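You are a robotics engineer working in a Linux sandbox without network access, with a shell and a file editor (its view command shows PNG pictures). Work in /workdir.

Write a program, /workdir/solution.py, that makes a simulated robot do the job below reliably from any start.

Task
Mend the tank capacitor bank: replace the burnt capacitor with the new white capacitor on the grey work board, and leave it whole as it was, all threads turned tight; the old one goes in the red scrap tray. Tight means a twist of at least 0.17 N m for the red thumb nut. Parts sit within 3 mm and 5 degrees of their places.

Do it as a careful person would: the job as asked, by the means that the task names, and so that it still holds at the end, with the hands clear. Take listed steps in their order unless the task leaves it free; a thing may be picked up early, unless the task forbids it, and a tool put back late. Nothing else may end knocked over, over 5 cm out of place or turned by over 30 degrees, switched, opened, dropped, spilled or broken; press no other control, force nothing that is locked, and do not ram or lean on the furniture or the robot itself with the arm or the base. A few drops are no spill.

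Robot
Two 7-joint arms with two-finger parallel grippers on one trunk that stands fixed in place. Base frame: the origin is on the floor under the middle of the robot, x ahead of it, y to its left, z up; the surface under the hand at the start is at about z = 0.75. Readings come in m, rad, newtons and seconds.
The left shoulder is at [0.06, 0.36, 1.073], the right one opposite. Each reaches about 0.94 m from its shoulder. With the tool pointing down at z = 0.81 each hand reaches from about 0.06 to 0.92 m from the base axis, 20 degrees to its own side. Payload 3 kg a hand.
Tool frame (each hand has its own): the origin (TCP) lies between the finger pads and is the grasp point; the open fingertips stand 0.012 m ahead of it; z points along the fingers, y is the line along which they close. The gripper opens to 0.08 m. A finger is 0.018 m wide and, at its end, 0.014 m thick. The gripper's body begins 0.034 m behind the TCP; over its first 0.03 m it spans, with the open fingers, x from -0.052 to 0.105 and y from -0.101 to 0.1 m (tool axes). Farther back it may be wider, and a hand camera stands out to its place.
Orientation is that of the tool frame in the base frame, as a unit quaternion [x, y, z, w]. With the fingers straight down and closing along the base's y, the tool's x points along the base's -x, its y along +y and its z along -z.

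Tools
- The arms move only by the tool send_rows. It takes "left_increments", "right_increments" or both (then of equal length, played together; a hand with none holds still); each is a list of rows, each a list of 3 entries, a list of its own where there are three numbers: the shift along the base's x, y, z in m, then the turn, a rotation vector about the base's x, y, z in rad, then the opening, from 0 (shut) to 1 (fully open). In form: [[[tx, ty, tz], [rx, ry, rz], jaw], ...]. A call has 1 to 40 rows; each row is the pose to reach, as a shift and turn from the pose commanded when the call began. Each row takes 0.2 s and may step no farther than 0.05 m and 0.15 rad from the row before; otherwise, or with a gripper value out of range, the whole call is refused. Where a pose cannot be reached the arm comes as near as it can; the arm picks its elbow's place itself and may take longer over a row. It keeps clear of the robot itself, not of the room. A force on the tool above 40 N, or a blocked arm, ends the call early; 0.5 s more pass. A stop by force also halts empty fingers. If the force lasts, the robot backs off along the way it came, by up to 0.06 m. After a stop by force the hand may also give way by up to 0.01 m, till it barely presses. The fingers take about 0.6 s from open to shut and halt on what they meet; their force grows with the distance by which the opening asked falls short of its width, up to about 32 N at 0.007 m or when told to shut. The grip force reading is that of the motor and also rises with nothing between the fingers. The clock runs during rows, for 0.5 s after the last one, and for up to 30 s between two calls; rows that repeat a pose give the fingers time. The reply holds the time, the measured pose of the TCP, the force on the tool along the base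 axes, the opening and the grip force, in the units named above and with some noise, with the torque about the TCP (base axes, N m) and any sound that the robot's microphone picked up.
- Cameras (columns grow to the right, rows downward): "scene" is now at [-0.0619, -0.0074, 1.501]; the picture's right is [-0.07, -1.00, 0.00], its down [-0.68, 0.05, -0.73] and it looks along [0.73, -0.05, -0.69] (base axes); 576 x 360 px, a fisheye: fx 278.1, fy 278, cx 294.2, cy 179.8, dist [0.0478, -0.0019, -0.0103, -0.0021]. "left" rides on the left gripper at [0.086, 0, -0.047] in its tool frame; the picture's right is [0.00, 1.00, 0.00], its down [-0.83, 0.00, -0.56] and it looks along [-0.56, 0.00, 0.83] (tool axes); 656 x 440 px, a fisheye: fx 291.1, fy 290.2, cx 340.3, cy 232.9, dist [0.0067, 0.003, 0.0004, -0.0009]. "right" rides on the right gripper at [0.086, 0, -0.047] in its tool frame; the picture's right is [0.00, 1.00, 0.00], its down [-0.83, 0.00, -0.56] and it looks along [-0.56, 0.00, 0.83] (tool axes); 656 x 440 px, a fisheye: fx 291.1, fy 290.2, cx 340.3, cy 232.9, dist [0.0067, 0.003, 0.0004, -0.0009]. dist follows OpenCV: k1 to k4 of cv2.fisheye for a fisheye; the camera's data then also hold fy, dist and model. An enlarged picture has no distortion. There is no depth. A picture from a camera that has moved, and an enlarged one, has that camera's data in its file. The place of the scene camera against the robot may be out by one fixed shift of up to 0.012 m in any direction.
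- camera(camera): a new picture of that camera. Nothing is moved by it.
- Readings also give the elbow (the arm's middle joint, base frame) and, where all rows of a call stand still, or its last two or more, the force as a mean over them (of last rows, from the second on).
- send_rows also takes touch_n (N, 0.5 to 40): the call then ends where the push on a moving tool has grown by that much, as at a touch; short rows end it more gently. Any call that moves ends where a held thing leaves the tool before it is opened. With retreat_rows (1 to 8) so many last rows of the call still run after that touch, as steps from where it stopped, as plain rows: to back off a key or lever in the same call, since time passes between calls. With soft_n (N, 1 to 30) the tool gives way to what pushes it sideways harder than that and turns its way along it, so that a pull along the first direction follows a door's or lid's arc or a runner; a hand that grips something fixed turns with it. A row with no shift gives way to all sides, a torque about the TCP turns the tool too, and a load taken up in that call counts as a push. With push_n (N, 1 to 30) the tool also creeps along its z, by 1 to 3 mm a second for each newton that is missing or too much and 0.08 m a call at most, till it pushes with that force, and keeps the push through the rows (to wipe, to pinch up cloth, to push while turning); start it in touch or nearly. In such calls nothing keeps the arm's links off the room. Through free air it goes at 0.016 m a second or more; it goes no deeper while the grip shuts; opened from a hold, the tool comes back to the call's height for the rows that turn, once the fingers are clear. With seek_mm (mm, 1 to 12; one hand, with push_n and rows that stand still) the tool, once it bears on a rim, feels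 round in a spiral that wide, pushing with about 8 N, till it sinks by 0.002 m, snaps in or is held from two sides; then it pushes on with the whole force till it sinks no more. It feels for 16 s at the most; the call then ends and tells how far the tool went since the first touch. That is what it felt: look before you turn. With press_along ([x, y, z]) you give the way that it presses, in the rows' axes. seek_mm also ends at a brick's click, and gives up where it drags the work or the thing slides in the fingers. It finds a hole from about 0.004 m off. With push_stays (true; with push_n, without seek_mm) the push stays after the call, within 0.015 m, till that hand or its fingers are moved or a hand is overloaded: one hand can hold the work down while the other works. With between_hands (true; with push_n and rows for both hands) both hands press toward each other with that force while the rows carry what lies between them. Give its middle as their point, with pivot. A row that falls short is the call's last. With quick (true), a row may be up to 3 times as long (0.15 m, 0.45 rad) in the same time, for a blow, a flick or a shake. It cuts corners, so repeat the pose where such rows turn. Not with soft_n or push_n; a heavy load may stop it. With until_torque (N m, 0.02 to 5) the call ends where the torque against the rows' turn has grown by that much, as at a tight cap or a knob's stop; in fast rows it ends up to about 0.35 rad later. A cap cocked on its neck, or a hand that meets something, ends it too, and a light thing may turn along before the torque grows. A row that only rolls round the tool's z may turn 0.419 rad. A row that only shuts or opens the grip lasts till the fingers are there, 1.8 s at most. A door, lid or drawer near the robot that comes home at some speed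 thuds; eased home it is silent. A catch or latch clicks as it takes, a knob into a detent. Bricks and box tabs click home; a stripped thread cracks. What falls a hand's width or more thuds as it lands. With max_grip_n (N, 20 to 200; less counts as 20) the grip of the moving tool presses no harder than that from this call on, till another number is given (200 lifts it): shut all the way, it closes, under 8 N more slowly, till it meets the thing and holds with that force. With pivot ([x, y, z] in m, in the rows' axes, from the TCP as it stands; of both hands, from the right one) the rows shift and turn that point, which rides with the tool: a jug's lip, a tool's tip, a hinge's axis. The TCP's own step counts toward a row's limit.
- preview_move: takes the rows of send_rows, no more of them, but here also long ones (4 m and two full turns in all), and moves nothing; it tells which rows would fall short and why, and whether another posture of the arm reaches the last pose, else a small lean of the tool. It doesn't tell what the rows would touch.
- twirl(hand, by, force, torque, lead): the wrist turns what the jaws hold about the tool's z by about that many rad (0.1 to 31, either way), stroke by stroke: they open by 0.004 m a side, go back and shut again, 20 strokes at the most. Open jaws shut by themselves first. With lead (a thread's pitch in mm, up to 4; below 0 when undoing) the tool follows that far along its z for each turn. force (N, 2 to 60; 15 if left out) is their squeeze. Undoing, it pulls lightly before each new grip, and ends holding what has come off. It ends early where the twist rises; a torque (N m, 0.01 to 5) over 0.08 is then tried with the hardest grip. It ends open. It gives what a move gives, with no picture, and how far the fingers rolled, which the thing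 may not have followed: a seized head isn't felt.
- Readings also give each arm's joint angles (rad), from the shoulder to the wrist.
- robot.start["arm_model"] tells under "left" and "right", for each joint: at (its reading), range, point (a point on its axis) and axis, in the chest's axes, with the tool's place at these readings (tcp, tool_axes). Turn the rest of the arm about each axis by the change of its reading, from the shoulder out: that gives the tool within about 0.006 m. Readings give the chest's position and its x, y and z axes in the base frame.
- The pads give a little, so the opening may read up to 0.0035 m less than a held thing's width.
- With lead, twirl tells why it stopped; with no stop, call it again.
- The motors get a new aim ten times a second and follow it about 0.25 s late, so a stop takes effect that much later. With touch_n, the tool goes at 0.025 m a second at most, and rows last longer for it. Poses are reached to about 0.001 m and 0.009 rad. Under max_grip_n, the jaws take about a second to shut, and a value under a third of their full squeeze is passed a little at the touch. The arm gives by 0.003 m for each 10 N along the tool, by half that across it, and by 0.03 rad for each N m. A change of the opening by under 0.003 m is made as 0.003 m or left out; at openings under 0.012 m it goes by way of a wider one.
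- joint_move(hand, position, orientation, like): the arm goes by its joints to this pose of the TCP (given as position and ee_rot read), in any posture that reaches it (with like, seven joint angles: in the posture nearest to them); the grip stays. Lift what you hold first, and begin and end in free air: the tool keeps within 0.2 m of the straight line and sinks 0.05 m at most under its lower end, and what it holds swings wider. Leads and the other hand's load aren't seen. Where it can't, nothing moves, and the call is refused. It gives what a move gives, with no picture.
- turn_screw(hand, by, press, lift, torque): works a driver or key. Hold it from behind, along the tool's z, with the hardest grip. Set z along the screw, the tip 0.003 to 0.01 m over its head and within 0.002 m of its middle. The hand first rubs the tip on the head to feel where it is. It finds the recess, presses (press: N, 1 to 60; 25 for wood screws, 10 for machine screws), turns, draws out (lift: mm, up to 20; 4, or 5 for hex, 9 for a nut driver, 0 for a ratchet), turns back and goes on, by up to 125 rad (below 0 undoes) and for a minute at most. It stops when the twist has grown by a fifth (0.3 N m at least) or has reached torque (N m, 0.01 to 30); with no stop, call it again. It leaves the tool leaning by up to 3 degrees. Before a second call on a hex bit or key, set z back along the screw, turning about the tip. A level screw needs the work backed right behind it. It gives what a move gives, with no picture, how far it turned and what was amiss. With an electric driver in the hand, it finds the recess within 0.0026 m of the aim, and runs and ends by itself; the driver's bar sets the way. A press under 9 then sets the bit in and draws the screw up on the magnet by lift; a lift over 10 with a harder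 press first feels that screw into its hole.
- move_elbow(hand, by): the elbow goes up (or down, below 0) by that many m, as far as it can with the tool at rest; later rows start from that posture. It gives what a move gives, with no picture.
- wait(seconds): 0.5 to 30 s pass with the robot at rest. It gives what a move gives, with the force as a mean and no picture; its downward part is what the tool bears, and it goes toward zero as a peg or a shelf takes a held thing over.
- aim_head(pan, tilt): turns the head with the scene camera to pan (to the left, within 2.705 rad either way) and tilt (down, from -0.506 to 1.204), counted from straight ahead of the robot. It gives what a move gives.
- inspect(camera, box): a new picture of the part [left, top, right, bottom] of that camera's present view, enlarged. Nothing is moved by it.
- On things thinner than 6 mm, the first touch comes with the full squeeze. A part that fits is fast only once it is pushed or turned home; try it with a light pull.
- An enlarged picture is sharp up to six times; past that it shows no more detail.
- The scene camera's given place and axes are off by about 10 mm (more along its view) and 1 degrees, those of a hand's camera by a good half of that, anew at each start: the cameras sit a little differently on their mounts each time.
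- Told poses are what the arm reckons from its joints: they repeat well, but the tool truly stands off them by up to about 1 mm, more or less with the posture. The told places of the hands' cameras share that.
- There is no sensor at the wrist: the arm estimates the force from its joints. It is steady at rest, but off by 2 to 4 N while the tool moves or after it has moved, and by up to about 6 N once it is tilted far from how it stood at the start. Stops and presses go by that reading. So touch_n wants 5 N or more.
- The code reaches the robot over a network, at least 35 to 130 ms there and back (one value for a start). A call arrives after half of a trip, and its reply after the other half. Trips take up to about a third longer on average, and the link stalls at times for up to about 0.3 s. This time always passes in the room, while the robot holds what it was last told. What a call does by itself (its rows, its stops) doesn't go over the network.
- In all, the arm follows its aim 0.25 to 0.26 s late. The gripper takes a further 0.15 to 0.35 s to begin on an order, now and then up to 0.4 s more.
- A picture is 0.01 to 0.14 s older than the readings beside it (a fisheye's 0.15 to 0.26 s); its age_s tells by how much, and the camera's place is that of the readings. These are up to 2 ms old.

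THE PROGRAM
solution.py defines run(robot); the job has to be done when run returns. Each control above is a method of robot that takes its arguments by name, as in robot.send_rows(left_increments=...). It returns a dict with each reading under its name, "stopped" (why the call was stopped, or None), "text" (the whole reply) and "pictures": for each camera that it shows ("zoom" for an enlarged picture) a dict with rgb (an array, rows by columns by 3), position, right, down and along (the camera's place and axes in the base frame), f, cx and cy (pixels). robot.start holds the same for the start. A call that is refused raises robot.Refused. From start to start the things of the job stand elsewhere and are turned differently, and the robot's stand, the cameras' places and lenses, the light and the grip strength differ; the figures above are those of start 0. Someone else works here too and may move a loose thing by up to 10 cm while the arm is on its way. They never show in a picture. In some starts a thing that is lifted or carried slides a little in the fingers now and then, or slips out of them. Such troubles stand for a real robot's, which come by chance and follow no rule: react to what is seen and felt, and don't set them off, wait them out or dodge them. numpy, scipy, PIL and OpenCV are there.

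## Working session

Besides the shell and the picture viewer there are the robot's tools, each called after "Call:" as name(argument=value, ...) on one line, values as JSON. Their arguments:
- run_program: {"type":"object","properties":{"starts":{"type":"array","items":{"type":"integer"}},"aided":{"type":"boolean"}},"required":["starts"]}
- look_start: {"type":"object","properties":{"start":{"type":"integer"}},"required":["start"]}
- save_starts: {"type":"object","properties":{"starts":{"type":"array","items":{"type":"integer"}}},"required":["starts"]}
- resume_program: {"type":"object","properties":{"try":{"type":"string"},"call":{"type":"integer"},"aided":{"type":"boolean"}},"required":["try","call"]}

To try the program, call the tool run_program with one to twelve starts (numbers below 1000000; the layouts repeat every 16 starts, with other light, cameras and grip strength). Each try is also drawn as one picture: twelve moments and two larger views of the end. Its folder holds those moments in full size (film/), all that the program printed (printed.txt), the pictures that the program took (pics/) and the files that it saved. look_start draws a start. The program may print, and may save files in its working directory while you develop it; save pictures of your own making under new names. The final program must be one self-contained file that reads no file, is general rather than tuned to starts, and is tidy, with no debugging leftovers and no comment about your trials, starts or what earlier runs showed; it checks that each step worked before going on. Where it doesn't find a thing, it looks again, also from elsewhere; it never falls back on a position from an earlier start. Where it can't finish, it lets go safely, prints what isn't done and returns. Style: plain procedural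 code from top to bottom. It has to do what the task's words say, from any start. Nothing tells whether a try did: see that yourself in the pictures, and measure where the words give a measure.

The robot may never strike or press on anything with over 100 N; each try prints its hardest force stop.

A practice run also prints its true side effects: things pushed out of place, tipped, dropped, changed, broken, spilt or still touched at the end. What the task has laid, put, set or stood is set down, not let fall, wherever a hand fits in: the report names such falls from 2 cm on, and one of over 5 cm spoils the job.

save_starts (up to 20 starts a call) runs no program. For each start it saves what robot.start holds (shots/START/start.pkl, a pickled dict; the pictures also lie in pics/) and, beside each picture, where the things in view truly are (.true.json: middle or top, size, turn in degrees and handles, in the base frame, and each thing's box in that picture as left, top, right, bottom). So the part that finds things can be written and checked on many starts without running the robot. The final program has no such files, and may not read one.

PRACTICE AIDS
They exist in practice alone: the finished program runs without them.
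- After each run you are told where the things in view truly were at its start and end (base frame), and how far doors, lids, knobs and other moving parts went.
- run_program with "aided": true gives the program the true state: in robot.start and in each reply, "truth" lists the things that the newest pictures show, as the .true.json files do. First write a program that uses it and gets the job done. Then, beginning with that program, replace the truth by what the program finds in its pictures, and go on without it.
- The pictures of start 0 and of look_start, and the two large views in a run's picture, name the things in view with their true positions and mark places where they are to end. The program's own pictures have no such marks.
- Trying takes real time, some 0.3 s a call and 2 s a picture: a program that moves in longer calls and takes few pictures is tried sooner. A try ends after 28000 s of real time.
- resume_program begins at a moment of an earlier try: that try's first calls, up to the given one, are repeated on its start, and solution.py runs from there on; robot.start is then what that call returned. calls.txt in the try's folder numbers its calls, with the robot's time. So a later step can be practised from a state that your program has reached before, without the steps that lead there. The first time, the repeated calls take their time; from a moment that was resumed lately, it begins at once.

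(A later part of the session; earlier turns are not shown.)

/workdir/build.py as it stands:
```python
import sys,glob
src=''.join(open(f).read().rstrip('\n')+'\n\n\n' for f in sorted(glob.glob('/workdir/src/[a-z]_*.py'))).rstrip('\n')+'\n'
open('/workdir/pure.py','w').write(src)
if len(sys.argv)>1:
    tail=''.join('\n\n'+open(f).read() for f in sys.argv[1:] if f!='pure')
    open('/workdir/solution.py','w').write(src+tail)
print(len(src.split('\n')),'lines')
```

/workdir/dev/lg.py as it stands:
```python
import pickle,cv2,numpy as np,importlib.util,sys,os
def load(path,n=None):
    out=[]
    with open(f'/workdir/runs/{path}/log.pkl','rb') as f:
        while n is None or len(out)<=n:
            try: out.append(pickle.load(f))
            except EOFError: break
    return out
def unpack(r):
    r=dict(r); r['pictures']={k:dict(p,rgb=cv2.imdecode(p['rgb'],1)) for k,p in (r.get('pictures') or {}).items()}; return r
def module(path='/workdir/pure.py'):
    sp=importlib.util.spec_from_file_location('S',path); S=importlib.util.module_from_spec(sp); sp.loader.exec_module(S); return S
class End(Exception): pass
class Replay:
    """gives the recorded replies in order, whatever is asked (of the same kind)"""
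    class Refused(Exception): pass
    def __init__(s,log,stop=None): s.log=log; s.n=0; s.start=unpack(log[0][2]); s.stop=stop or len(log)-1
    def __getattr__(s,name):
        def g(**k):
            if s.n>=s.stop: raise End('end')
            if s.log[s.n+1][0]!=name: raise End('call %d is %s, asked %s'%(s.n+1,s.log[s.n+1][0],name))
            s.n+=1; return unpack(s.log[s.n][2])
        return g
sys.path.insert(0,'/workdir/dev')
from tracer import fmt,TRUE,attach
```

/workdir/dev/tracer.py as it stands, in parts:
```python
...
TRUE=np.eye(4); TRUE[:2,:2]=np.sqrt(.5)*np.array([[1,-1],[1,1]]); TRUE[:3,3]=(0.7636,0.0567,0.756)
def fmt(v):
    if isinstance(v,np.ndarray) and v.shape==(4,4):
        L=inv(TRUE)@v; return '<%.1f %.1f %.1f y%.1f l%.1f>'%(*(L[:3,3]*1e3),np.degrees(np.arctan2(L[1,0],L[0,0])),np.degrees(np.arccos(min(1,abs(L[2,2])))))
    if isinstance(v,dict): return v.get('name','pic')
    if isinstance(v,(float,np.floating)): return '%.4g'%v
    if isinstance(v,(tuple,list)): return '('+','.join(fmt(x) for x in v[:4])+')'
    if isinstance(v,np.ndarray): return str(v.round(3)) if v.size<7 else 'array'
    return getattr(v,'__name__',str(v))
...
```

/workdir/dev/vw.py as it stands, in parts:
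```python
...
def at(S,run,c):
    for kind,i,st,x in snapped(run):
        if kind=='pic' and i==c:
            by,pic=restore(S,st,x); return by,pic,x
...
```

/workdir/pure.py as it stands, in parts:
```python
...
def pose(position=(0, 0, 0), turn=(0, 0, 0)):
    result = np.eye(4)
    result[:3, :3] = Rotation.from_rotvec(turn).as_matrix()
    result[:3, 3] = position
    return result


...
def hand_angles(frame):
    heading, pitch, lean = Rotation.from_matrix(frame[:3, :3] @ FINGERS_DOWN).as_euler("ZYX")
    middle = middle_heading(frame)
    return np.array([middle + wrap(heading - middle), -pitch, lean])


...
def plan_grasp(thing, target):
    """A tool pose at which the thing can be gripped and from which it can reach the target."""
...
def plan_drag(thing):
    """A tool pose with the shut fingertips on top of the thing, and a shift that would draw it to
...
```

```bash
cd /workdir && cat src/d_plan.py; cat dev/t90.py; cat dev/t93.py; ls /tmp/snap/032_start22 | head
```

```text
# ---------------------------------------------------------------- planning

def hand_fits(frame, width, heights, margin=MARGIN):
    """Whether the hand can be here, both open and shut on a part of this width."""
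    return (clearance(carry(frame, hand_points(width + FINGER_ROOM)), heights) > margin
            and clearance(carry(frame, hand_points(width)), heights) > margin
            and reachable(frame))


def arm_agrees(frame):
    """Asks the robot about a pose that leans so far that a joint's limit may forbid it."""
    if lean_of(frame) > np.pi - 0.2:
        return True
    start = tool()
    rows = [row(p[:3, 3] - start[:3, 3], turn_between(start, p)) for p in path(start, frame, 0.1, 0.5)]
    return "fall short" not in world["robot"].preview_move(left_increments=rows)["text"]


def grasps(thing):
    """Tool poses that would hold the thing, each with a cost that is low for a plain, deep grip."""
    kind, frame = thing["shape"], thing["pose"]
    basis, headings = np.eye(4), working_heading() + TURNS_OF_THE_WRIST
    if kind["form"] == "strip":
        basis = pose(turn=UP * yaw_of(frame)) @ pose(turn=(0, -np.arcsin(frame[2, 0]), 0))
        headings = (-np.pi / 2, np.pi / 2)
    elif abs(frame[2, 2]) < 0.99:
        headings = np.arctan2(frame[1, 2], frame[0, 2]) + np.array([0, np.pi])
    depths, rises = (0.009,), (0.005, 0.0075, 0.0102, 0.0128)
    if kind is GUARD and frame[2, 2] < 0:
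        # The plate overhangs the handle, so that only the handle's far corners can be reached.
        depths, rises = (-0.002, -0.005), (0.0128, 0.0145)
    elif lean_of(frame) > STEEP:
        depths, rises = (0.009, 0.003, -0.002, kind["top"] / 2, kind["top"] - 0.009), rises[:2]
    options = []
    for heading, tilt in product(headings, np.arange(-11, 8) * 0.075):
        turned = basis @ hand_pose((0, 0, 0), heading, tilt)
        cost = slant_of(inv(turned) @ frame) + 0.15 * abs(wrap(yaw_of(turned) + np.pi - working_heading()))
        for depth, rise in product(depths, rises):
            grasp = turned.copy()
            grasp[:3, 3] = carry(frame, (0, 0, kind["top"] - depth)) + UP * rise
            options.append((cost + 15 * rise + 10 * abs(depth - 0.009), grasp))
    return options


def way_in(thing, grasp, heights):
    """The pose to which the open hand can come straight down, to go on along its fingers to the
    grasp; None if the thing itself, or anything on this height map, is in the way."""
    points = hand_points(thing["shape"]["width"] + FINGER_ROOM)
    if depth_in(carry(grasp, points), thing) < -MARGIN:
        for entry in (grasp, grasp @ pose(UP * -0.025)):
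            if clearance(carry(entry, points), heights) > MARGIN:
                return entry
    return None


def resting_turns(thing, target):
    """Ways in which the thing may be turned when it is let go: upright, or else leaning ever more.

    A leaning part falls toward upright when let go, if it leans less than it takes to topple it.
    """
    holder, slant = inv(thing["grip"]), slant_of(thing["grip"])
    closing = holder[:3, 1] * np.copysign(1, holder[:3, 1] @ np.cross(UP, holder[:3, 2]))
    if is_seat(target):
        leans = [0] if slant < STEEP else []
    else:
        leans = (0, np.pi / 2) if target == "tray" else np.arange(0, slant + 0.01, 0.05)
    for lean in leans:
        turned = pose(turn=closing * lean)
        if thing["shape"]["form"] == "strip":
            owner = world["base"] if is_seat(target) else world["board"]
            spins = [yaw_of(owner["pose"]) - yaw_of(turned)]
        else:
            present = yaw_of(turned @ holder) + np.pi
            spins = working_heading() - present + TURNS_OF_THE_WRIST
        yield [nudged(turned, turn=UP * spin) for spin in spins]


def free_spots(thing, target, heights):
    """Points at which the thing could rest at the target, the handiest first."""
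    kind = thing["shape"]
    if is_seat(target):
        return [seat_pose(target)[:3, 3]]
    if target == "tray":
        steps = sorted(product((0, 0.018, -0.018), repeat=2), key=norm)
        return [carry(world["tray"]["pose"], (x, y, 0.004)) for x, y in steps]
    length, width = np.ptp(kind["bulk"][:, :2], axis=0) + 0.011
    side = np.sign(carry(inv(world["board"]["pose"]), thing["pose"][:3, 3])[0])
    near, spots = np.multiply(kind["parking"], (side, 1)), []
    if thing["toppled"] or target == "aside":
        near, length, width = OPEN_GROUND, length + 0.025, width + 0.025
    footprint = np.array([(x, y, 0) for x in np.linspace(-length / 2, length / 2, int(length / 0.005) + 2)
                          for y in np.linspace(-width / 2, width / 2, int(width / 0.005) + 2)])
    grid = product(np.arange(-20, 14) * 0.016, (0.157, 0.138, 0.12, 0.08, 0.04, 0.0, -0.04, -0.08))
    for x, y in sorted(grid, key=lambda xy: norm(np.subtract(xy, near) * (1, 2))):
        points = carry(world["board"]["pose"], footprint + (x, y, 0))
        floors = floor_under(points, heights)
        if np.ptp(floors) < 0.001 and floors[0] < points[0, 2] + 0.001:
            spots.append(np.r_[points[:, :2].mean(0), floors[0]])
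    return spots[:60]


def plan_release(thing, target):
    """A tool pose at which the thing, held as it is, rests at the target; None if there is none."""
    heights = relief(others(thing))
    spots = free_spots(thing, target, heights)
    for room, margin in [*product(ROOMS, [MARGIN]), (0, -MARGIN)]:
        release = release_at(thing, target, spots, widened(heights, room), margin)
        if release is not None:
            return release
    return None


def release_at(thing, target, spots, heights, margin):
    """The first tool pose that rests the held thing on one of the spots with room for the hand, or None."""
    kind, to_tool = thing["shape"], inv(thing["grip"])
    for turns in resting_turns(thing, target):
        body = carry(turns[0], kind["bulk"])[:, 2].min()
        tips = carry(turns[0] @ to_tool, hand_points(kind["width"]))[:, 2].min()
        if thing["toppled"] and tips > body - 0.002:
            body = min(body, tips - 1.5 * MARGIN)   # to be turned far enough, it may have to fall a little
        if tips < body + margin:
            continue
        for spot, turned in product(spots, turns):
            middle = carry(turned, (0, 0, kind["top"] / 2))
            release = nudged(turned, spot - np.r_[middle[:2], body]) @ to_tool
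            if hand_fits(release, kind["width"], heights, margin) and arm_agrees(release):
                return release
    return None


def plan_grasp(thing, target):
    """A tool pose at which the thing can be gripped and from which it can reach the target."""
    kind, bare, with_it = thing["shape"], relief(others(thing)), relief(others(thing) + [thing])
    spots, maps, tried = free_spots(thing, target, bare), {room: widened(bare, room) for room in ROOMS}, set()
    for (_, grasp), room in sorted(product(grasps(thing), ROOMS), key=lambda way: way[0][0] + ROOMS[way[1]]):
        grip = inv(grasp) @ thing["pose"]
        holding = (room, *np.round(grip[:3, 2:], 3).ravel())
        if holding in tried or not hand_fits(grasp, kind["width"], maps[room]):
            continue
        if way_in(thing, grasp, with_it) is None:
            continue
        if release_at(dict(thing, grip=grip), target, spots, maps[room], MARGIN) is None:
            tried.add(holding)
        elif arm_agrees(grasp):
            return grasp
    return None


def blocker_of(thing):
    """A loose part but for which the thing could be gripped, and that can be moved; None if there is none."""
    for other in neighbours(thing):
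        kept, other["pose"] = other["pose"], None
        blocks = plan_grasp(thing, "parked") is not None
        other["pose"] = kept
        if blocks and plan_grasp(other, "aside") is not None:
            return other
    return None


def plan_drag(thing):
    """A tool pose with the shut fingertips on top of the thing, and a shift that would draw it to
    where it can be gripped; None if there is none."""
    heights, bulk = relief(others(thing)), carry(thing["pose"], thing["shape"]["bulk"])
    top = bulk[bulk[:, 2] > bulk[:, 2].max() - 0.001].mean(0)
    for length, turn in product((0.03, 0.018, 0.05, 0.08), (0, 1, -1, 2, -2)):
        shift = carry(pose(turn=UP * (working_heading() + turn * np.pi / 4)), (-length, 0, 0))
        gaps = [clearance(bulk + share * shift, heights) for share in (0.25, 0.5, 0.75, 1)]
        drawn = dict(thing, pose=nudged(thing["pose"], shift - UP * gaps[-1]))
        if min(gaps) < -0.003 or plan_grasp(drawn, "parked") is None:
            continue
        for tilt, spin in product(sorted(np.arange(-10, 9) * 0.075, key=abs), TURNS_OF_THE_WRIST):
            touch = hand_pose((0, 0, 0), working_heading() + spin, tilt)
            touch = nudged(touch, top - carry(touch, (0.009 * np.sign(tilt), 0, FINGERTIP)))
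            if all(hand_fits(nudged(touch, share * shift), 0, heights) for share in (0, 0.5, 1)):
                if arm_agrees(touch):
                    return touch, shift
    return None


def plan_turn(nut, end):
    """The tool pose round a nut on its stud, with the wrist this far (-1 to 1) along its range."""
    spot = nudged(nut["pose"], UP * (NUT["top"] + 0.003))
    return drawn_in([hand_pose(spot[:3, 3], middle_heading(spot) + end * WRIST_SWEEP / 2)])[0]


from vw import *
import time
S=module()
S.arm_agrees=lambda f:True
def state(run,c):
    sn=[e for e in snapped(run) if e[0]=='pic']; k=[e[1] for e in sn].index(c); P=[]
    for e in sn[k-2:k+1]:
        by,pic=restore(S,e[2],e[3]); P.append(pic)
    t=by['guard']; guess,share=S.search(dict(t,pose=TRUE),P[:1],fallen=True)
    it=iter(P[1:]); S.go_over=lambda *a:None; S.observe=lambda:next(it); assert S.examine(t,guess)
    return by
if __name__=='__main__':
  for run,c in (('026_start24',86),('026_start59',87)):
    by=state(run,c); g=by['guard']
    print(run,fmt(g['pose']),[(t['name'],fmt(t['pose'])) for t in S.others() if t['place']=='loose'])
    t=time.time(); p=S.plan_grasp(g,'parked'); print('plan',None if p is None else (fmt(p),S.hand_angles(p),(np.linalg.inv(g['pose'])@p)[:3,3].round(4)),time.time()-t)
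    if p is None:
        t=time.time(); b=S.blocker_of(g); print('blocker',b and b['name'],time.time()-t)
        if b: b['pose']=None; p=S.plan_grasp(g,'parked')
    if p is not None:
        r=S.plan_release(dict(g,grip=np.linalg.inv(p)@g['pose']),'parked'); print('release',fmt(r),S.hand_angles(r),fmt(r@np.linalg.inv(p)@g['pose']))
from vw import *
import time
S=module(); S.arm_agrees=lambda f:True
by,pic,x=at(S,'030_start11',45); n=by['nut 1']
B=S.world['board']['pose']
def show(f):
    f=S.nudged(f,-S.UP*S.clearance(S.carry(f,n['shape']['bulk']),S.relief(S.others(n))))
    n.update(pose=f,toppled=True,place='loose'); t=time.time(); p=S.plan_grasp(n,'parked')
    if p is None: print(fmt(f),None); return
    grip=np.linalg.inv(p)@f; r=S.plan_release(dict(n,grip=grip),'parked'); e=r@grip
    print(fmt(f),'grasp',S.hand_angles(p).round(2),grip[:3,3].round(4),'release',S.hand_angles(r).round(2),'lean %.0f'%np.degrees(S.lean_of(e)),'gap %.1f'%(1e3*S.clearance(S.carry(e,n['shape']['bulk']),S.relief(S.others(n)))),'%.1f s'%(time.time()-t))
for xy in ((-0.092,0.071),(-0.18,0.126),(-0.21,0.176),(0.1,0.08)):
    show(B@S.pose((*xy,0),(np.pi,0,0)))
for yaw in np.arange(8)*np.pi/4:
    show(B@S.pose((-0.195,0.145,0),(0,0,yaw))@S.pose(turn=(np.pi/2,0,0)))ls: cannot access '/tmp/snap/032_start22': No such file or directory
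```

```bash
cd /workdir && cat src/a_model.py | head -150; tail -30 runs/032_start22/printed.txt
```

```text
"""Replaces the burnt capacitor of the tank capacitor bank, working with the left arm.

Every part is modelled as a few convex solids. Their outlines are fitted to the hand camera's
pictures, and grips, resting places and paths are planned on a height map of that model.
Poses are 4 x 4 matrices in the base frame. The bank and the board have x along their length,
y toward the robot and z = 0 on top of the board.
"""
import re
from functools import lru_cache
from itertools import chain, product

import cv2
import numpy as np
from numpy.linalg import inv, norm
from scipy.spatial.transform import Rotation

UP = np.array([0.0, 0.0, 1.0])
FINGERS_DOWN = np.diag([-1.0, 1.0, -1.0])
LEFT_SHOULDER = np.array([0.06, 0.36, 1.073])
RIGHT_HAND_REST = np.array([0.42, -0.36, 1.10])
ARM_LENGTH = 0.717         # from the shoulder to the wrist
WRIST_SWEEP = 5.4          # how far the wrist can roll, rad
TURNS_OF_THE_WRIST = np.array(sorted(range(-12, 12), key=abs)) * np.pi / 12
FULL_OPENING = 0.08
FINGERTIP = 0.012          # how far the fingertips stand ahead of the tool's origin
FINGER_ROOM = 0.012        # how much wider than a part the fingers open
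MARGIN = 0.0012            # least room between the hand and anything else
ROOMS = {7: 0.0, 4: 0.1, 2: 0.3, 0: 0.5}   # millimetres to spare sideways, and what so few cost a plan
TABLE_HEIGHT = 0.75
MAP_CORNER = np.array([0.0, -0.8])
MAP_CELLS = (1600, 1400)   # rows along y and columns along x, a millimetre each

BOARD_THICKNESS = 0.006
STUDS = (-0.084, 0.084)
CUPS = (-0.054, -0.018, 0.018, 0.054)
CAPACITOR_SEAT, BAR_SEAT, SLEEVE_SEAT, GUARD_SEAT, NUT_SEAT = 0.014, 0.060, 0.063, 0.081, 0.0848
NUT_START = NUT_SEAT + 0.006   # where a nut rests on the beginning of the thread
THREAD_PITCH = 0.001
LEAD_PER_RAD = THREAD_PITCH / (2 * np.pi)
SHORT_STROKE = 1.3         # enough to take a snug nut to the twist at which the pads slip, rad
NUT_PRESS = 0.0012         # how far the hand presses a nut down while turning it on
NUT_TORQUE = 0.23          # with a margin over the 0.17 N m asked for
OPEN_GROUND = (-0.19, 0.138)   # in the board's frame: where a toppled part is easiest to grip anew
STEEP = 0.45               # a hand that has to lean more than this cannot feel a part onto its seat
WORK_AREA = ((-0.35, -0.115), (0.35, 0.21))   # in the board's frame: where things are searched for
OVERSHOOT = 0.008          # how far below its expected rest a part is felt for
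LONGEST_SLIDE = 0.016      # how far a part can slide in the fingers and still be held
SEAT_OFFSETS = ((0, 0), (-0.0014, 0), (0.0014, 0), (0, 0.0012), (0, -0.0012), (-0.0028, 0), (0.0028, 0))

# For each colour: its hue and the span round it in degrees, and the saturations where it begins and is full.
HUES = {"red": (0, 10, 0.25, 0.4), "yellow": (51, 12, 0.35, 0.5), "blue": (-132, 28, 0.14, 0.26),
        "brown": (14, 22, 0.12, 0.25), "tan": (37, 7, 0.22, 0.3)}
FAINT, SEEN, SURE = 0.35, 0.5, 0.7   # shares of an outline found in a picture
# How far a fit may be expected to shift and turn its subject: x, y, z in m, then about x, y, z in rad.
ON_SURFACE = (0.01, 0.01, 0, 0, 0, 0.2)
ANYHOW = (0.01, 0.01, 0.01, 0.3, 0.3, 0.3)
IN_FINGERS = (0, 0, 0.005, 0, 0, 0)
ALONG_STUD = (0.0002, 0.0002, 0.01, 0, 0, 0)
CAMERA_PLAY = (0.0006, 0.0006, 0.0012, 0.0012, 0.0012, 0.0012)

world = {}


class Unfinished(Exception):
    """The job cannot go on."""


class Astray(Exception):
    """The part being handled is not where the model has it."""


# ---------------------------------------------------------------- geometry

def pose(position=(0, 0, 0), turn=(0, 0, 0)):
    result = np.eye(4)
    result[:3, :3] = Rotation.from_rotvec(turn).as_matrix()
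    result[:3, 3] = position
    return result


def carry(frame, points):
    return np.asarray(points) @ frame[:3, :3].T + frame[:3, 3]


def nudged(frame, shift=(0, 0, 0), turn=(0, 0, 0)):
    """The pose shifted along the base axes and turned about its own origin."""
    result = pose(frame[:3, 3] + shift, turn)
    result[:3, :3] = result[:3, :3] @ frame[:3, :3]
    return result


def at_height(frame, height):
    return nudged(frame, UP * (height - frame[2, 3]))


def turn_between(start, goal):
    return Rotation.from_matrix(goal[:3, :3] @ start[:3, :3].T).as_rotvec()


def distance(first, second):
    return norm(first[:3, 3] - second[:3, 3])


def sideways(kind, first, second):
    """How far any point of a thing of this kind moves sideways between two poses."""
    return norm((carry(first, kind["bulk"]) - carry(second, kind["bulk"]))[:, :2], axis=1).max()


def yaw_of(frame):
    return np.arctan2(frame[1, 0], frame[0, 0])


def lean_of(frame):
    return np.arccos(np.clip(frame[2, 2], -1, 1))


def slant_of(grip):
    """How far the hand leans when the part that it holds in this grip is upright."""
    return np.pi - lean_of(grip)


def wrap(angle):
    return (angle + np.pi) % (2 * np.pi) - np.pi


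def unit(vectors):
    return vectors / np.maximum(norm(vectors, axis=-1, keepdims=True), 1e-12)


def ramp(value, zero, one):
    return np.clip((value - zero) / (one - zero), 0, 1)


# ---------------------------------------------------------------- the parts

def prism(plan, low, high, colour=None, hollow=False):
    """An upright convex solid: its planes, points along its edges and points that fill it."""
    bottom, top = (np.c_[plan, np.full(len(plan), height)] for height in (low, high))
    sides = unit(np.cross(np.roll(top, -1, 0) - top, UP))
    points, ways, faces = [], [], []
    for i, side in enumerate(sides):
        j = (i + 1) % len(sides)
        for start, end, other in ((top[i], top[j], UP), (bottom[i], bottom[j], -UP),
                                  (bottom[i], top[i], sides[i - 1])):
            count = int(np.clip(np.ceil(norm(end - start) / 0.003), 1, 50))
            points += [start + (end - start) * (k + 0.5) / count for k in range(count)]
            ways += [unit(end - start)] * count
            faces += [(side, other)] * count
    normals = np.vstack([sides, UP, -UP])
    offsets = np.r_[(sides * top).sum(1), high, -low]
DROP nut 2 t 183.4
Looking for the nut 2 again: it slipped out of the fingers.
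DROP guard t 239.5
Looking for the guard again: it slipped out of the fingers.
DROP burnt capacitor t 375.1
Looking for the burnt capacitor again: it slipped out of the fingers.
DROP nut 2 t 676.2
Looking for the nut 2 again: it slipped out of the fingers.
Looking for the nut 2 again: there was no room for the fingers round it.
Looking for the nut 2 again: there was no room for the fingers round it.
Looking for the nut 2 again: there was no room for the fingers round it.
Looking for the nut 2 again: there was no room for the fingers round it.
Looking for the nut 2 again: there was no room for the fingers round it.
Looking for the nut 2 again: there was no room for the fingers round it.
Looking for the nut 2 again: there was no room for the fingers round it.
Looking for the nut 2 again: there was no room for the fingers round it.
Looking for the nut 2 again: there was no room for the fingers round it.
Stopped: the nut 2 does not go where it belongs. Not done: putting the bank together, tightening the nuts.
t 962.2 cpu 244
```

```bash
cd /workdir && cat dev/vw.py; cat dev/snap.py; ls dev/v03*; ls /tmp/snap | tail; tail -40 runs/032_start22/trace.txt | cut -c1-160 | head -20
```

```text
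from lg import *
import copy
def replay(run,stop,path='/workdir/pure.py',hook=None):
    """replays a run with a given program up to a call; returns module and the robot"""
    S=module(path); R=Replay(load(run,stop),stop)
    if hook: hook(S,R)
    try: S.run(R)
    except End as e:
        if str(e)!='end': print('replay ended:',e)
    return S,R
def draw(S,pic,things,zoom=2,box=None,raw=False):
    im=np.clip(pic['image']*255*1.3,0,255).astype(np.uint8)[...,::-1].copy(); im=cv2.resize(im,None,fx=zoom,fy=zoom,interpolation=cv2.INTER_CUBIC)
    for t in things:
        for solid in t['shape']['marks']:
            P,O=S.outline(solid,t['pose'],pic['eye']); free=S.unhidden(pic,P+0.0007*O,S.others(t)+[t])
            if not free.any(): continue
            P,O=P[free],O[free]; f=S.edge_offsets(pic,P,O,solid['colour'],0.0015)
            for p,ok in zip(S.project(pic,P),np.abs(f)<0.0015): cv2.circle(im,tuple(np.rint((p+0.5)*zoom-0.5).astype(int)),1,(0,255,0) if ok else (255,0,255),-1)
    if box: im=im[box[1]*zoom:box[3]*zoom,box[0]*zoom:box[2]*zoom]
    return im
def snaps(run,calls,path):
    """world states right after the pictures of these calls"""
    out={}
    def hook(S,R):
        f=S.take_picture
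        def g():
            p=f()
            if R.n in calls: W=S.world; out[R.n]=(p,copy.deepcopy({k:v for k,v in W.items() if k not in('robot','picture')},{id(t['shape']):t['shape'] for t in W['things']}))
            return p
        S.take_picture=g
    S,R=replay(run,max(calls),path,hook); return S,out
def restore(S,st,reply=None):
    W=S.world; W.clear(); W.update(copy.deepcopy(st))
    for t in W['things']: t['shape']=getattr(S,t['shape']); t.setdefault('doubtful',False)
    by={t['name']:t for t in W['things']}; W.update(held=by.get(st['held']),base=by['bank'],board=by['work board'],tray=by['scrap tray'])
    if reply is not None: return by,S.prepared(unpack(reply)['pictures']['left'],dict(pose=S.tool(),shape=S.fingers(round(W['reading']['left_opening']*1000))))
    return by
def snapped(run): return pickle.load(open(f'/tmp/snap/{run}.pkl','rb'))
import glob
def allruns(): return sorted(os.path.basename(f)[:-4] for f in glob.glob('/tmp/snap/*.pkl'))
def at(S,run,c):
    for kind,i,st,x in snapped(run):
        if kind=='pic' and i==c:
            by,pic=restore(S,st,x); return by,pic,x
def plain(pic): return np.clip(pic['image']*255*1.3,0,255).astype(np.uint8)[...,::-1].copy()
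from vw import *
# saves, for each picture of a run, the state just after it was taken; and each sink
run,path=sys.argv[1],sys.argv[2]; out=[]
def state(S):
    W=S.world; names={id(getattr(S,k)):k for k in ('NUT','SLEEVE','CAPACITOR','BURNT','BAR','GUARD','BASE','TRAY','BOARD')}
    return dict(things=[dict(copy.deepcopy({k:v for k,v in t.items() if k!='shape'}),shape=names[id(t['shape'])]) for t in W['things']],held=W['held'] and W['held']['name'],mount=W['mount'].copy(),gain=W['gain'].copy(),table=W['table'],reading={k:v for k,v in W['reading'].items() if k!='pictures'},opening=W['opening'])
def hook(S,R):
    f=S.take_picture
    def g():
        p=f(); out.append(('pic',R.n,state(S),R.log[R.n][2])); return p
    S.take_picture=g; h=S.sink
    def sink(*a):
        st=state(S); r=h(*a); out.append(('sink',R.n,state(S),(a,r,st))); return r
    S.sink=sink
    S.print=lambda *a:None
L=load(run); S,R=replay(run,len(L)-1,path,hook); print(run,R.n,len(L)-1)
os.makedirs('/tmp/snap',exist_ok=True); pickle.dump(out,open(f'/tmp/snap/{run}.pkl','wb'))
dev/v030.py
dev/v030r.py
dev/v032.py
dev/v032r.py
025_start59.pkl
025_start67.pkl
025_start72.pkl
025_start74.pkl
026_start24.pkl
026_start59.pkl
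030_start11.pkl
030_start4.pkl
032_start22.pkl
032_start36.pkl
 861.1 493    search nut 2 (pic) = (<89.2 28.7 13.2 y97.6 l0.0>,1) 
 863.1 495    track_bank = 0.9855 <2.7 -1.1 -0.4 y-0.1 l0.0> 0.9855
 866.9 497    track_bank = 0.9198 <2.9 -2.3 -0.4 y-0.2 l0.0> 0.9198
 866.9 497    search nut 2 (pic,pic) 0.06 = (<89.2 28.6 13.2 y96.0 l0.0>,1) 
 866.9 497    search nut 2 (pic,pic) 0.06 = (<88.9 28.6 13.4 y96.7 l2.1>,1) 
 866.9 497    examine nut 2 <89.2 28.7 13.2 y97.6 l0.0> = True <89.2 28.6 13.2 y96.0 l0.0> loose
 866.9 497    aim plan_grasp nut 2 (0.084,0.0908) 0.05 = None 
 866.9 497    aim plan_grasp nut 2 parked 0.05 = None 
 866.9 497 > make_room nut 2
 885.0 518 > find nut 2
 890.7 520    track_bank = 1 <2.6 -1.4 -0.4 y-0.1 l0.0> 1
 890.7 520    search nut 2 (pic) = (<89.3 28.9 13.2 y93.3 l0.0>,1) 
 892.7 522    track_bank = 0.971 <2.6 -1.2 -0.4 y-0.1 l0.0> 0.971
 896.5 524    track_bank = 0.9206 <2.8 -2.2 -0.4 y-0.2 l0.0> 0.9206
 896.5 524    search nut 2 (pic,pic) 0.06 = (<89.2 28.6 13.2 y94.6 l0.0>,1) 
 896.5 524    search nut 2 (pic,pic) 0.06 = (<88.9 28.6 13.5 y96.5 l2.8>,1) 
 896.5 524    examine nut 2 <89.3 28.9 13.2 y93.3 l0.0> = True <89.2 28.6 13.2 y94.6 l0.0> loose
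 896.5 524    aim plan_grasp nut 2 (0.084,0.0908) 0.05 = None 
 896.5 524    aim plan_grasp nut 2 parked 0.05 = None 
 896.5 524 > make_room nut 2
```

```bash
cd /workdir && python3 build.py >/dev/null; cat > dev/t101.py <<'E'
from vw import *
import time
src=open('/workdir/pure.py').read()
for rng in ('np.arange(-11, 8)','np.arange(-11, 10)','np.arange(-11, 12)'):
    open('/tmp/w.py','w').write(src.replace('np.arange(-11, 8)',rng))
    S=module('/tmp/w.py'); S.arm_agrees=lambda f:True
    by,pic,x=at(S,'032_start22',524); n=by['nut 2']
    print(rng,fmt(n['pose']),n['place'])
    t=time.time(); p=S.plan_grasp(n,'parked'); print('  plan',None if p is None else (fmt(p),S.hand_angles(p)),time.time()-t)
    t=time.time(); d=S.plan_drag(n); print('  drag',None if d is None else (fmt(d[0]),d[1]),time.time()-t)
E
cd dev && python3 t101.py; sed -n 150,260p ../src/a_model.py
```

```text
np.arange(-11, 8) None loose
    offsets = np.r_[(sides * top).sum(1), high, -low]
    spans = [np.linspace(a, b, int((b - a) / 0.005) + 2)
             for a, b in zip(np.min(plan, 0), np.max(plan, 0))]
    grid = np.stack(np.meshgrid(*spans, np.linspace(low, high, 3)), -1).reshape(-1, 3)
    corners = np.vstack([bottom, top])
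    bulk = np.vstack([corners, grid[(grid @ normals.T < offsets + 1e-6).all(1)]])
    return dict(points=np.array(points), ways=np.array(ways), faces=np.array(faces), bulk=bulk,
                normals=normals, offsets=offsets, corners=corners, colour=colour, hollow=hollow)


def disc(diameter, low, high, colour=None, x=0.0):
    angles = np.arange(24) * np.pi / 12
    radius = 0.503 * diameter
    return prism(np.c_[x + radius * np.cos(angles), radius * np.sin(angles)], low, high, colour)


def block(xs, ys, low, high, **looks):
    (left, right), (near, far) = sorted(xs), sorted(ys)
    return prism([(left, near), (right, near), (right, far), (left, far)], low, high, **looks)


def slab(length, width, low, high, **looks):
    return block((-length / 2, length / 2), (-width / 2, width / 2), low, high, **looks)


def skin(lows, highs, step):
    """Points all over a box but for its face of least z."""
    spans = [np.linspace(low, high, int((high - low) / step) + 2) for low, high in zip(lows, highs)]
    grid = np.stack(np.meshgrid(*spans), -1).reshape(-1, 3)
    return grid[(grid == highs).any(1) | (grid == lows)[:, :2].any(1)]


def shape(*solids, slop=0.0012, topples=(), **handling):
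    """A kind of thing. Its first solid is the one by whose colour it is searched for.

    slop is how far its true outline may lie off the model, and topples lists the turns about its x
    at which it may lie after a fall. A part that is handled has the width and the top of its grip,
    a place in the board's frame to be parked near, and its form.
    """
    filled = [solid for solid in solids if not solid["hollow"]]
    return dict(handling, slop=slop, topples=topples, filled=filled, middle=solids[0]["corners"].mean(0),
                marks=[solid for solid in solids if solid["colour"]],
                bulk=np.vstack([solid["bulk"] for solid in filled]),
                normals=np.vstack([solid["normals"] for solid in filled]),
                offsets=np.concatenate([solid["offsets"] for solid in filled]),
                firsts=np.cumsum([0] + [len(solid["offsets"]) for solid in filled[:-1]]))


NUT = shape(disc(0.0244, 0.0038, 0.013, "red"), disc(0.016, 0, 0.0038),
            width=0.0244, top=0.013, parking=(0.096, 0.08), form="round", topples=(np.pi, np.pi / 2))
SLEEVE = shape(disc(0.018, 0, 0.018, "blue"),
               width=0.018, top=0.018, parking=(0.032, 0.08), form="round", topples=(np.pi / 2,))
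CAPACITOR = shape(disc(0.026, 0.0435, 0.046, "blue"), disc(0.0255, 0.0025, 0.0435, "any"),
                  disc(0.026, 0, 0.0025, "blue"), disc(0.0045, 0.046, 0.053, "any"),
                  width=0.026, top=0.046, parking=(0.12, 0.08), form="round", topples=(np.pi / 2, 0.8))
BURNT = shape(disc(0.026, 0, 0.046, "scorched"), disc(0.0045, 0.046, 0.053, "any"),
              width=0.026, top=0.046, parking=(0.12, 0.08), form="round", topples=(np.pi / 2, 0.8))
BAR = shape(slab(0.02, 0.02, 0.003, 0.017, colour="red"), slab(0.19, 0.02, 0, 0.003, colour="any"),
            width=0.02, top=0.017, parking=(0.0, 0.12), form="strip", topples=(np.pi / 2, -np.pi / 2))
GUARD = shape(slab(0.196, 0.034, 0, 0.004, colour="yellow"), slab(0.05, 0.012, 0.004, 0.019),
              width=0.05, top=0.019, parking=(0.0, 0.157), form="strip", topples=(2.16, -2.16))
BASE = shape(slab(0.196, 0.08, 0.0132, 0.0136, colour="brown"), slab(0.196, 0.08, 0, 0.0132),
             *[disc(0.006, 0.0136, 0.099, x=x) for x in STUDS],
             *[disc(0.033, 0.0136, 0.020, x=x) for x in CUPS], form="strip")
TRAY = shape(slab(0.098, 0.098, 0, 0.028, colour="red", hollow=True), slab(0.098, 0.098, 0, 0.004),
             *[block((x, 0.9 * x), (-0.049, 0.049), 0, 0.028) for x in (-0.049, 0.049)],
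             *[block((-0.049, 0.049), (y, 0.9 * y), 0, 0.028) for y in (-0.049, 0.049)],
             slop=0.003, form="box")
# The board comes with its two rails and with the room taken by the leaflet that leans behind it.
BOARD = shape(slab(0.64, 0.2, -BOARD_THICKNESS, 0, colour="grey"),
              *[block((x - 0.006, x + 0.006), (-0.078, 0.053), 0, 0.01) for x in (0.16, 0.26)],
              *[block((-0.36, 0.11), (-0.115 - y, -0.124 - y), 0, 0.012 + 1.97 * y)
                for y in np.arange(15) * 0.009], slop=0.003)
# In the tool's frame: the gripper's body, the camera's bracket, the camera, the box opposite, the wrist.
HAND_BODY = np.vstack([skin((-0.027, -0.104, -0.10), (0.027, 0.104, -0.034), 0.006),
                       skin((0.027, -0.017, -0.10), (0.113, 0.017, -0.054), 0.006),
                       skin((0.081, -0.017, -0.054), (0.106, 0.017, -0.042), 0.006),
                       skin((-0.055, -0.019, -0.10), (-0.027, 0.019, -0.042), 0.006),
                       skin((-0.09, -0.09, -0.2), (0.09, 0.09, -0.10), 0.02)])


@lru_cache(maxsize=None)
def fingers(millimetres):
    half = millimetres / 2000
    return shape(*[block((-side, side), (sign * (half + inner), sign * (half + outer)), low, high)
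                   for sign in (1, -1)
                   for side, inner, outer, low, high in ((0.009, 0, 0.0145, -0.010, 0.012),
                                                         (0.011, 0.004, 0.036, -0.034, -0.010))])


def add_thing(name, kind, place="loose"):
    """Enters a thing in the model. Its place is a seat (x, z) on the bank, or a word; known is
    the pose in which the hand left it or a close look found it, doubtful whether pictures gainsay that."""
    thing = dict(name=name, shape=kind, place=place, seat=place, pose=None, known=None,
                 seen=False, doubtful=False, toppled=False)
    world["things"].append(thing)
    return thing


def is_seat(place):
    return isinstance(place, tuple)


def seat_pose(seat):
    return world["base"]["pose"] @ pose((seat[0], 0, seat[1]))


def seated():
    return [thing for thing in world["things"] if is_seat(thing["place"])]

Traceback (most recent call last):
  File "/workdir/dev/t101.py", line 9, in <module>
    t=time.time(); p=S.plan_grasp(n,'parked'); print('  plan',None if p is None else (fmt(p),S.hand_angles(p)),time.time()-t)
                     ~~~~~~~~~~~~^^^^^^^^^^^^
  File "/tmp/w.py", line 863, in plan_grasp
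    kind, bare, with_it = thing["shape"], relief(others(thing)), relief(others(thing) + [thing])
                                                                 ~~~~~~^^^^^^^^^^^^^^^^^^^^^^^^^
  File "/tmp/w.py", line 298, in relief
    solids = [carry(thing["pose"], solid["corners"])
              ~~~~~^^^^^^^^^^^^^^^^^^^^^^^^^^^^^^^^^
  File "/tmp/w.py", line 82, in carry
    return np.asarray(points) @ frame[:3, :3].T + frame[:3, 3]
                                ~~~~~^^^^^^^^
TypeError: 'NoneType' object is not subscriptable
```

View /workdir/runs/032_start22/film.png

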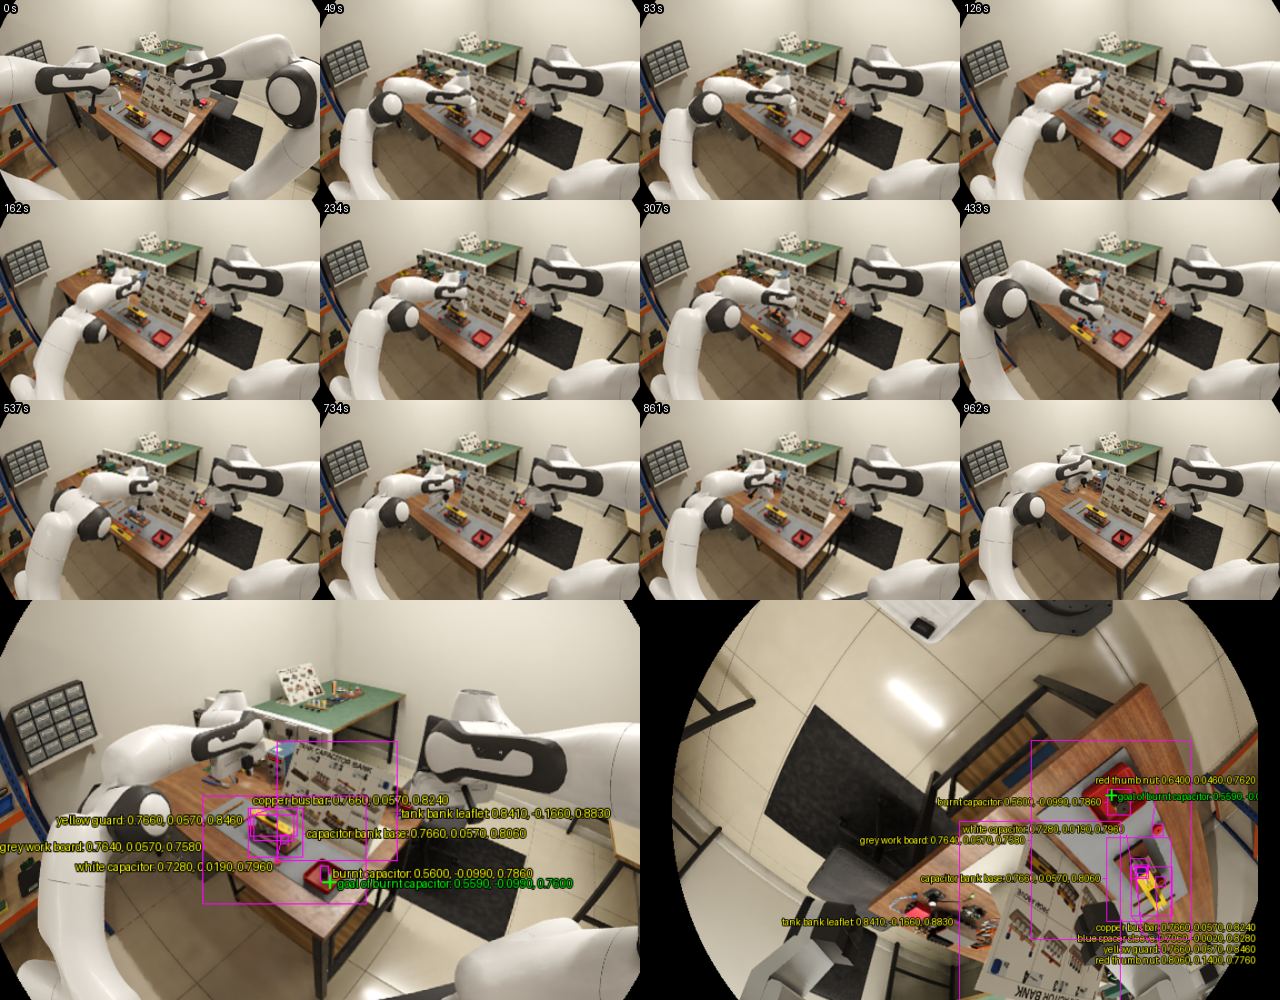

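```bash
cd /workdir && cat > dev/t101.py <<'E'
from vw import *
import time
src=open('/workdir/pure.py').read()
for rng in ('np.arange(-11, 8)','np.arange(-11, 10)','np.arange(-11, 12)'):
    open('/tmp/w.py','w').write(src.replace('np.arange(-11, 8)',rng))
    S=module('/tmp/w.py'); S.arm_agrees=lambda f:True
    by,pic,x=at(S,'032_start22',524); n=by['nut 2']
    for xy in ((0.0892,0.0286),(-0.0892,0.0286),(0.07,0.03),(0.03,0.031)):
        n['pose']=TRUE@S.pose((*xy,0.0136))
        t=time.time(); p=S.plan_grasp(n,'parked'); print(rng,xy,'  plan',None if p is None else (fmt(p),np.round(S.hand_angles(p),2)),round(time.time()-t,1))
        if p is None:
            t=time.time(); d=S.plan_drag(n); print('  drag',None if d is None else (fmt(d[0]),d[1]),round(time.time()-t,1))
E
cd dev && python3 t101.py; grep -n "def hand_pose" -A16 ../src/c_move.py;  grep -n "def reachable" -A16 ../src/c_move.py; grep -n "def working_heading" -A6 ../src/*.py
```

```text
np.arange(-11, 8) (0.0892, 0.0286)   plan None 1.0
  drag None 5.4
np.arange(-11, 8) (-0.0892, 0.0286)   plan ('<-89.2 28.6 30.4 y105.1 l30.1>', array([-0.52,  0.53,  0.  ])) 0.8
np.arange(-11, 8) (0.07, 0.03)   plan None 1.0
  drag None 10.0
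np.arange(-11, 8) (0.03, 0.031)   plan None 1.0
  drag None 11.1
np.arange(-11, 10) (0.0892, 0.0286)   plan None 1.0
  drag None 5.3
np.arange(-11, 10) (-0.0892, 0.0286)   plan ('<-89.2 28.6 30.4 y105.1 l30.1>', array([-0.52,  0.53,  0.  ])) 0.9
np.arange(-11, 10) (0.07, 0.03)   plan None 1.0
  drag None 10.4
np.arange(-11, 10) (0.03, 0.031)   plan None 1.1
  drag None 12.7
np.arange(-11, 12) (0.0892, 0.0286)   plan None 1.3
  drag None 5.6
np.arange(-11, 12) (-0.0892, 0.0286)   plan ('<-89.2 28.6 30.4 y105.1 l30.1>', array([-0.52,  0.53,  0.  ])) 0.9
np.arange(-11, 12) (0.07, 0.03)   plan None 1.2
  drag None 11.1
np.arange(-11, 12) (0.03, 0.031)   plan None 1.2
  drag None 13.4
8:def hand_pose(position, heading, tilt=0.0, lean=0.0):
9-    """The tool looks down, its camera trailing the heading; a tilt lowers the camera's side."""
10-    result = pose(position)
11-    result[:3, :3] = Rotation.from_euler("ZYX", [heading, -tilt, lean]).as_matrix() @ FINGERS_DOWN
12-    return result
13-
14-
15-def middle_heading(frame):
16-    """The heading at which the wrist is in the middle of its range at this place."""
17-    x, y, _ = frame[:3, 3] - LEFT_SHOULDER
18-    return np.arctan2(y, x) - 0.85
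19-
20-
21-def hand_angles(frame):
22-    heading, pitch, lean = Rotation.from_matrix(frame[:3, :3] @ FINGERS_DOWN).as_euler("ZYX")
23-    middle = middle_heading(frame)
24-    return np.array([middle + wrap(heading - middle), -pitch, lean])
39:def reachable(frame):
40-    """Whether the wrist's roll and the arm's length allow this pose."""
41-    roll_room = WRIST_SWEEP / 2 - abs(hand_angles(frame)[0] - middle_heading(frame))
42-    return overreach(frame) < 0 and roll_room > 0.5 * (np.pi - lean_of(frame)) - 0.2
43-
44-
45-def drawn_in(poses):
46-    """The poses, each moved toward the shoulder as far as the arm's length demands."""
47-    return [nudged(p, unit((LEFT_SHOULDER - p[:3, 3]) * (1, 1, 0)) * 1.2 * max(overreach(p), 0))
48-            for p in poses]
49-
50-
51-def path(start, goal, step, turn_step=0.13):
52-    """Poses from start to goal along a straight line, the wrist staying within its range."""
53-    first, last = (np.r_[frame[:3, 3], hand_angles(frame)] for frame in (start, goal))
54-    count = int(max(norm((last - first)[:3]) / step, np.abs(last - first)[3:].sum() / turn_step)) + 1
55-    return [hand_pose(between[:3], *between[3:]) for between in np.linspace(first, last, count + 1)[1:]]
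../src/c_move.py:27:def working_heading():
../src/c_move.py-28-    """The heading with the camera in front of the board, facing it."""
../src/c_move.py-29-    return yaw_of(world["board"]["pose"]) - np.pi / 2
../src/c_move.py-30-
../src/c_move.py-31-
../src/c_move.py-32-def overreach(frame):
../src/c_move.py-33-    """How much longer the arm would have to be for this pose."""
```

```bash
cd /workdir && python3 build.py pure && cmp solution.py pure.py && cmp solution.py dev/v032.py; wc -l solution.py; python3 -m pyflakes solution.py 2>&1 | head; grep -n "open(\|pickle\|truth\|import \|print(" solution.py; awk 'length>110' solution.py | wc -l; grep -n "#" solution.py | grep -v "^[0-9]*:# ---" | cut -c1-150; md5sum solution.py
```

```text
1551 lines
1550 solution.py
python3.13: No module named pyflakes
8:import re
9:from functools import lru_cache
10:from itertools import chain, product
12:import cv2
13:import numpy as np
14:from numpy.linalg import inv, norm
15:from scipy.spatial.transform import Rotation
1275:    print(f"Looking for the {thing['name']} again: {trouble}.")
1532:        print(f"The {held['name']} may not be where it was meant to rest: {trouble}.")
1547:        print("The bank is mended.")
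1549:        print(f"Stopped: {trouble}. Not done: {', '.join(to_do)}.")
0
21:ARM_LENGTH = 0.717         # from the shoulder to the wrist
22:WRIST_SWEEP = 5.4          # how far the wrist can roll, rad
25:FINGERTIP = 0.012          # how far the fingertips stand ahead of the tool's origin
26:FINGER_ROOM = 0.012        # how much wider than a part the fingers open
27:MARGIN = 0.0012            # least room between the hand and anything else
28:ROOMS = {7: 0.0, 4: 0.1, 2: 0.3, 0: 0.5}   # millimetres to spare sideways, and what so few cost a plan
31:MAP_CELLS = (1600, 1400)   # rows along y and columns along x, a millimetre each
37:NUT_START = NUT_SEAT + 0.006   # where a nut rests on the beginning of the thread
40:SHORT_STROKE = 1.3         # enough to take a snug nut to the twist at which the pads slip, rad
41:NUT_PRESS = 0.0012         # how far the hand presses a nut down while turning it on
42:NUT_TORQUE = 0.23          # with a margin over the 0.17 N m asked for
43:OPEN_GROUND = (-0.19, 0.138)   # in the board's frame: where a toppled part is easiest to grip anew
44:STEEP = 0.45               # a hand that has to lean more than this cannot feel a part onto its seat
45:WORK_AREA = ((-0.35, -0.115), (0.35, 0.21))   # in the board's frame: where things are searched for
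46:OVERSHOOT = 0.008          # how far below its expected rest a part is felt for
47:LONGEST_SLIDE = 0.016      # how far a part can slide in the fingers and still be held
50:# For each colour: its hue and the span round it in degrees, and the saturations where it begins and is full.
53:FAINT, SEEN, SURE = 0.35, 0.5, 0.7   # shares of an outline found in a picture
54:# How far a fit may be expected to shift and turn its subject: x, y, z in m, then about x, y, z in rad.
218:# The board comes with its two rails and with the room taken by the leaflet that leans behind it.
223:# In the tool's frame: the gripper's body, the camera's bracket, the camera, the box opposite, the wrist.
391:        # Soot is less neutral than a shadow on the board, and paler than one on wood unless lit by red.
398:        # The glossy caps turn pale where they mirror a lamp.
526:        # So bulky a thing can spare the narrow fringes that shadows add to its patch.
564:                found = found @ pose(turn=UP * np.pi)   # it looks alike from both ends: take the lesser turn
760:        # The plate overhangs the handle, so that only the handle's far corners can be reached.
850:            body = min(body, tips - 1.5 * MARGIN)   # to be turned far enough, it may have to fall a little
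981:    # A known pose is more exact than one picture is, and holds unless the thing has plainly moved.
1061:        return frame @ pose(2 * kind["middle"], (np.pi, 0, 0))   # it points the way that it last leaned
1153:    # The pads centre the thing and square it up; in the other directions it stays where it was.
1361:        # On a tight nut the fingers roll hardly at all, or a little each time where the pads slip.
1517:    # Both nuts are run down before either is tightened, lest the first one lever the stack.
837e11ccc25f00d7587f41c681576357  solution.py
```

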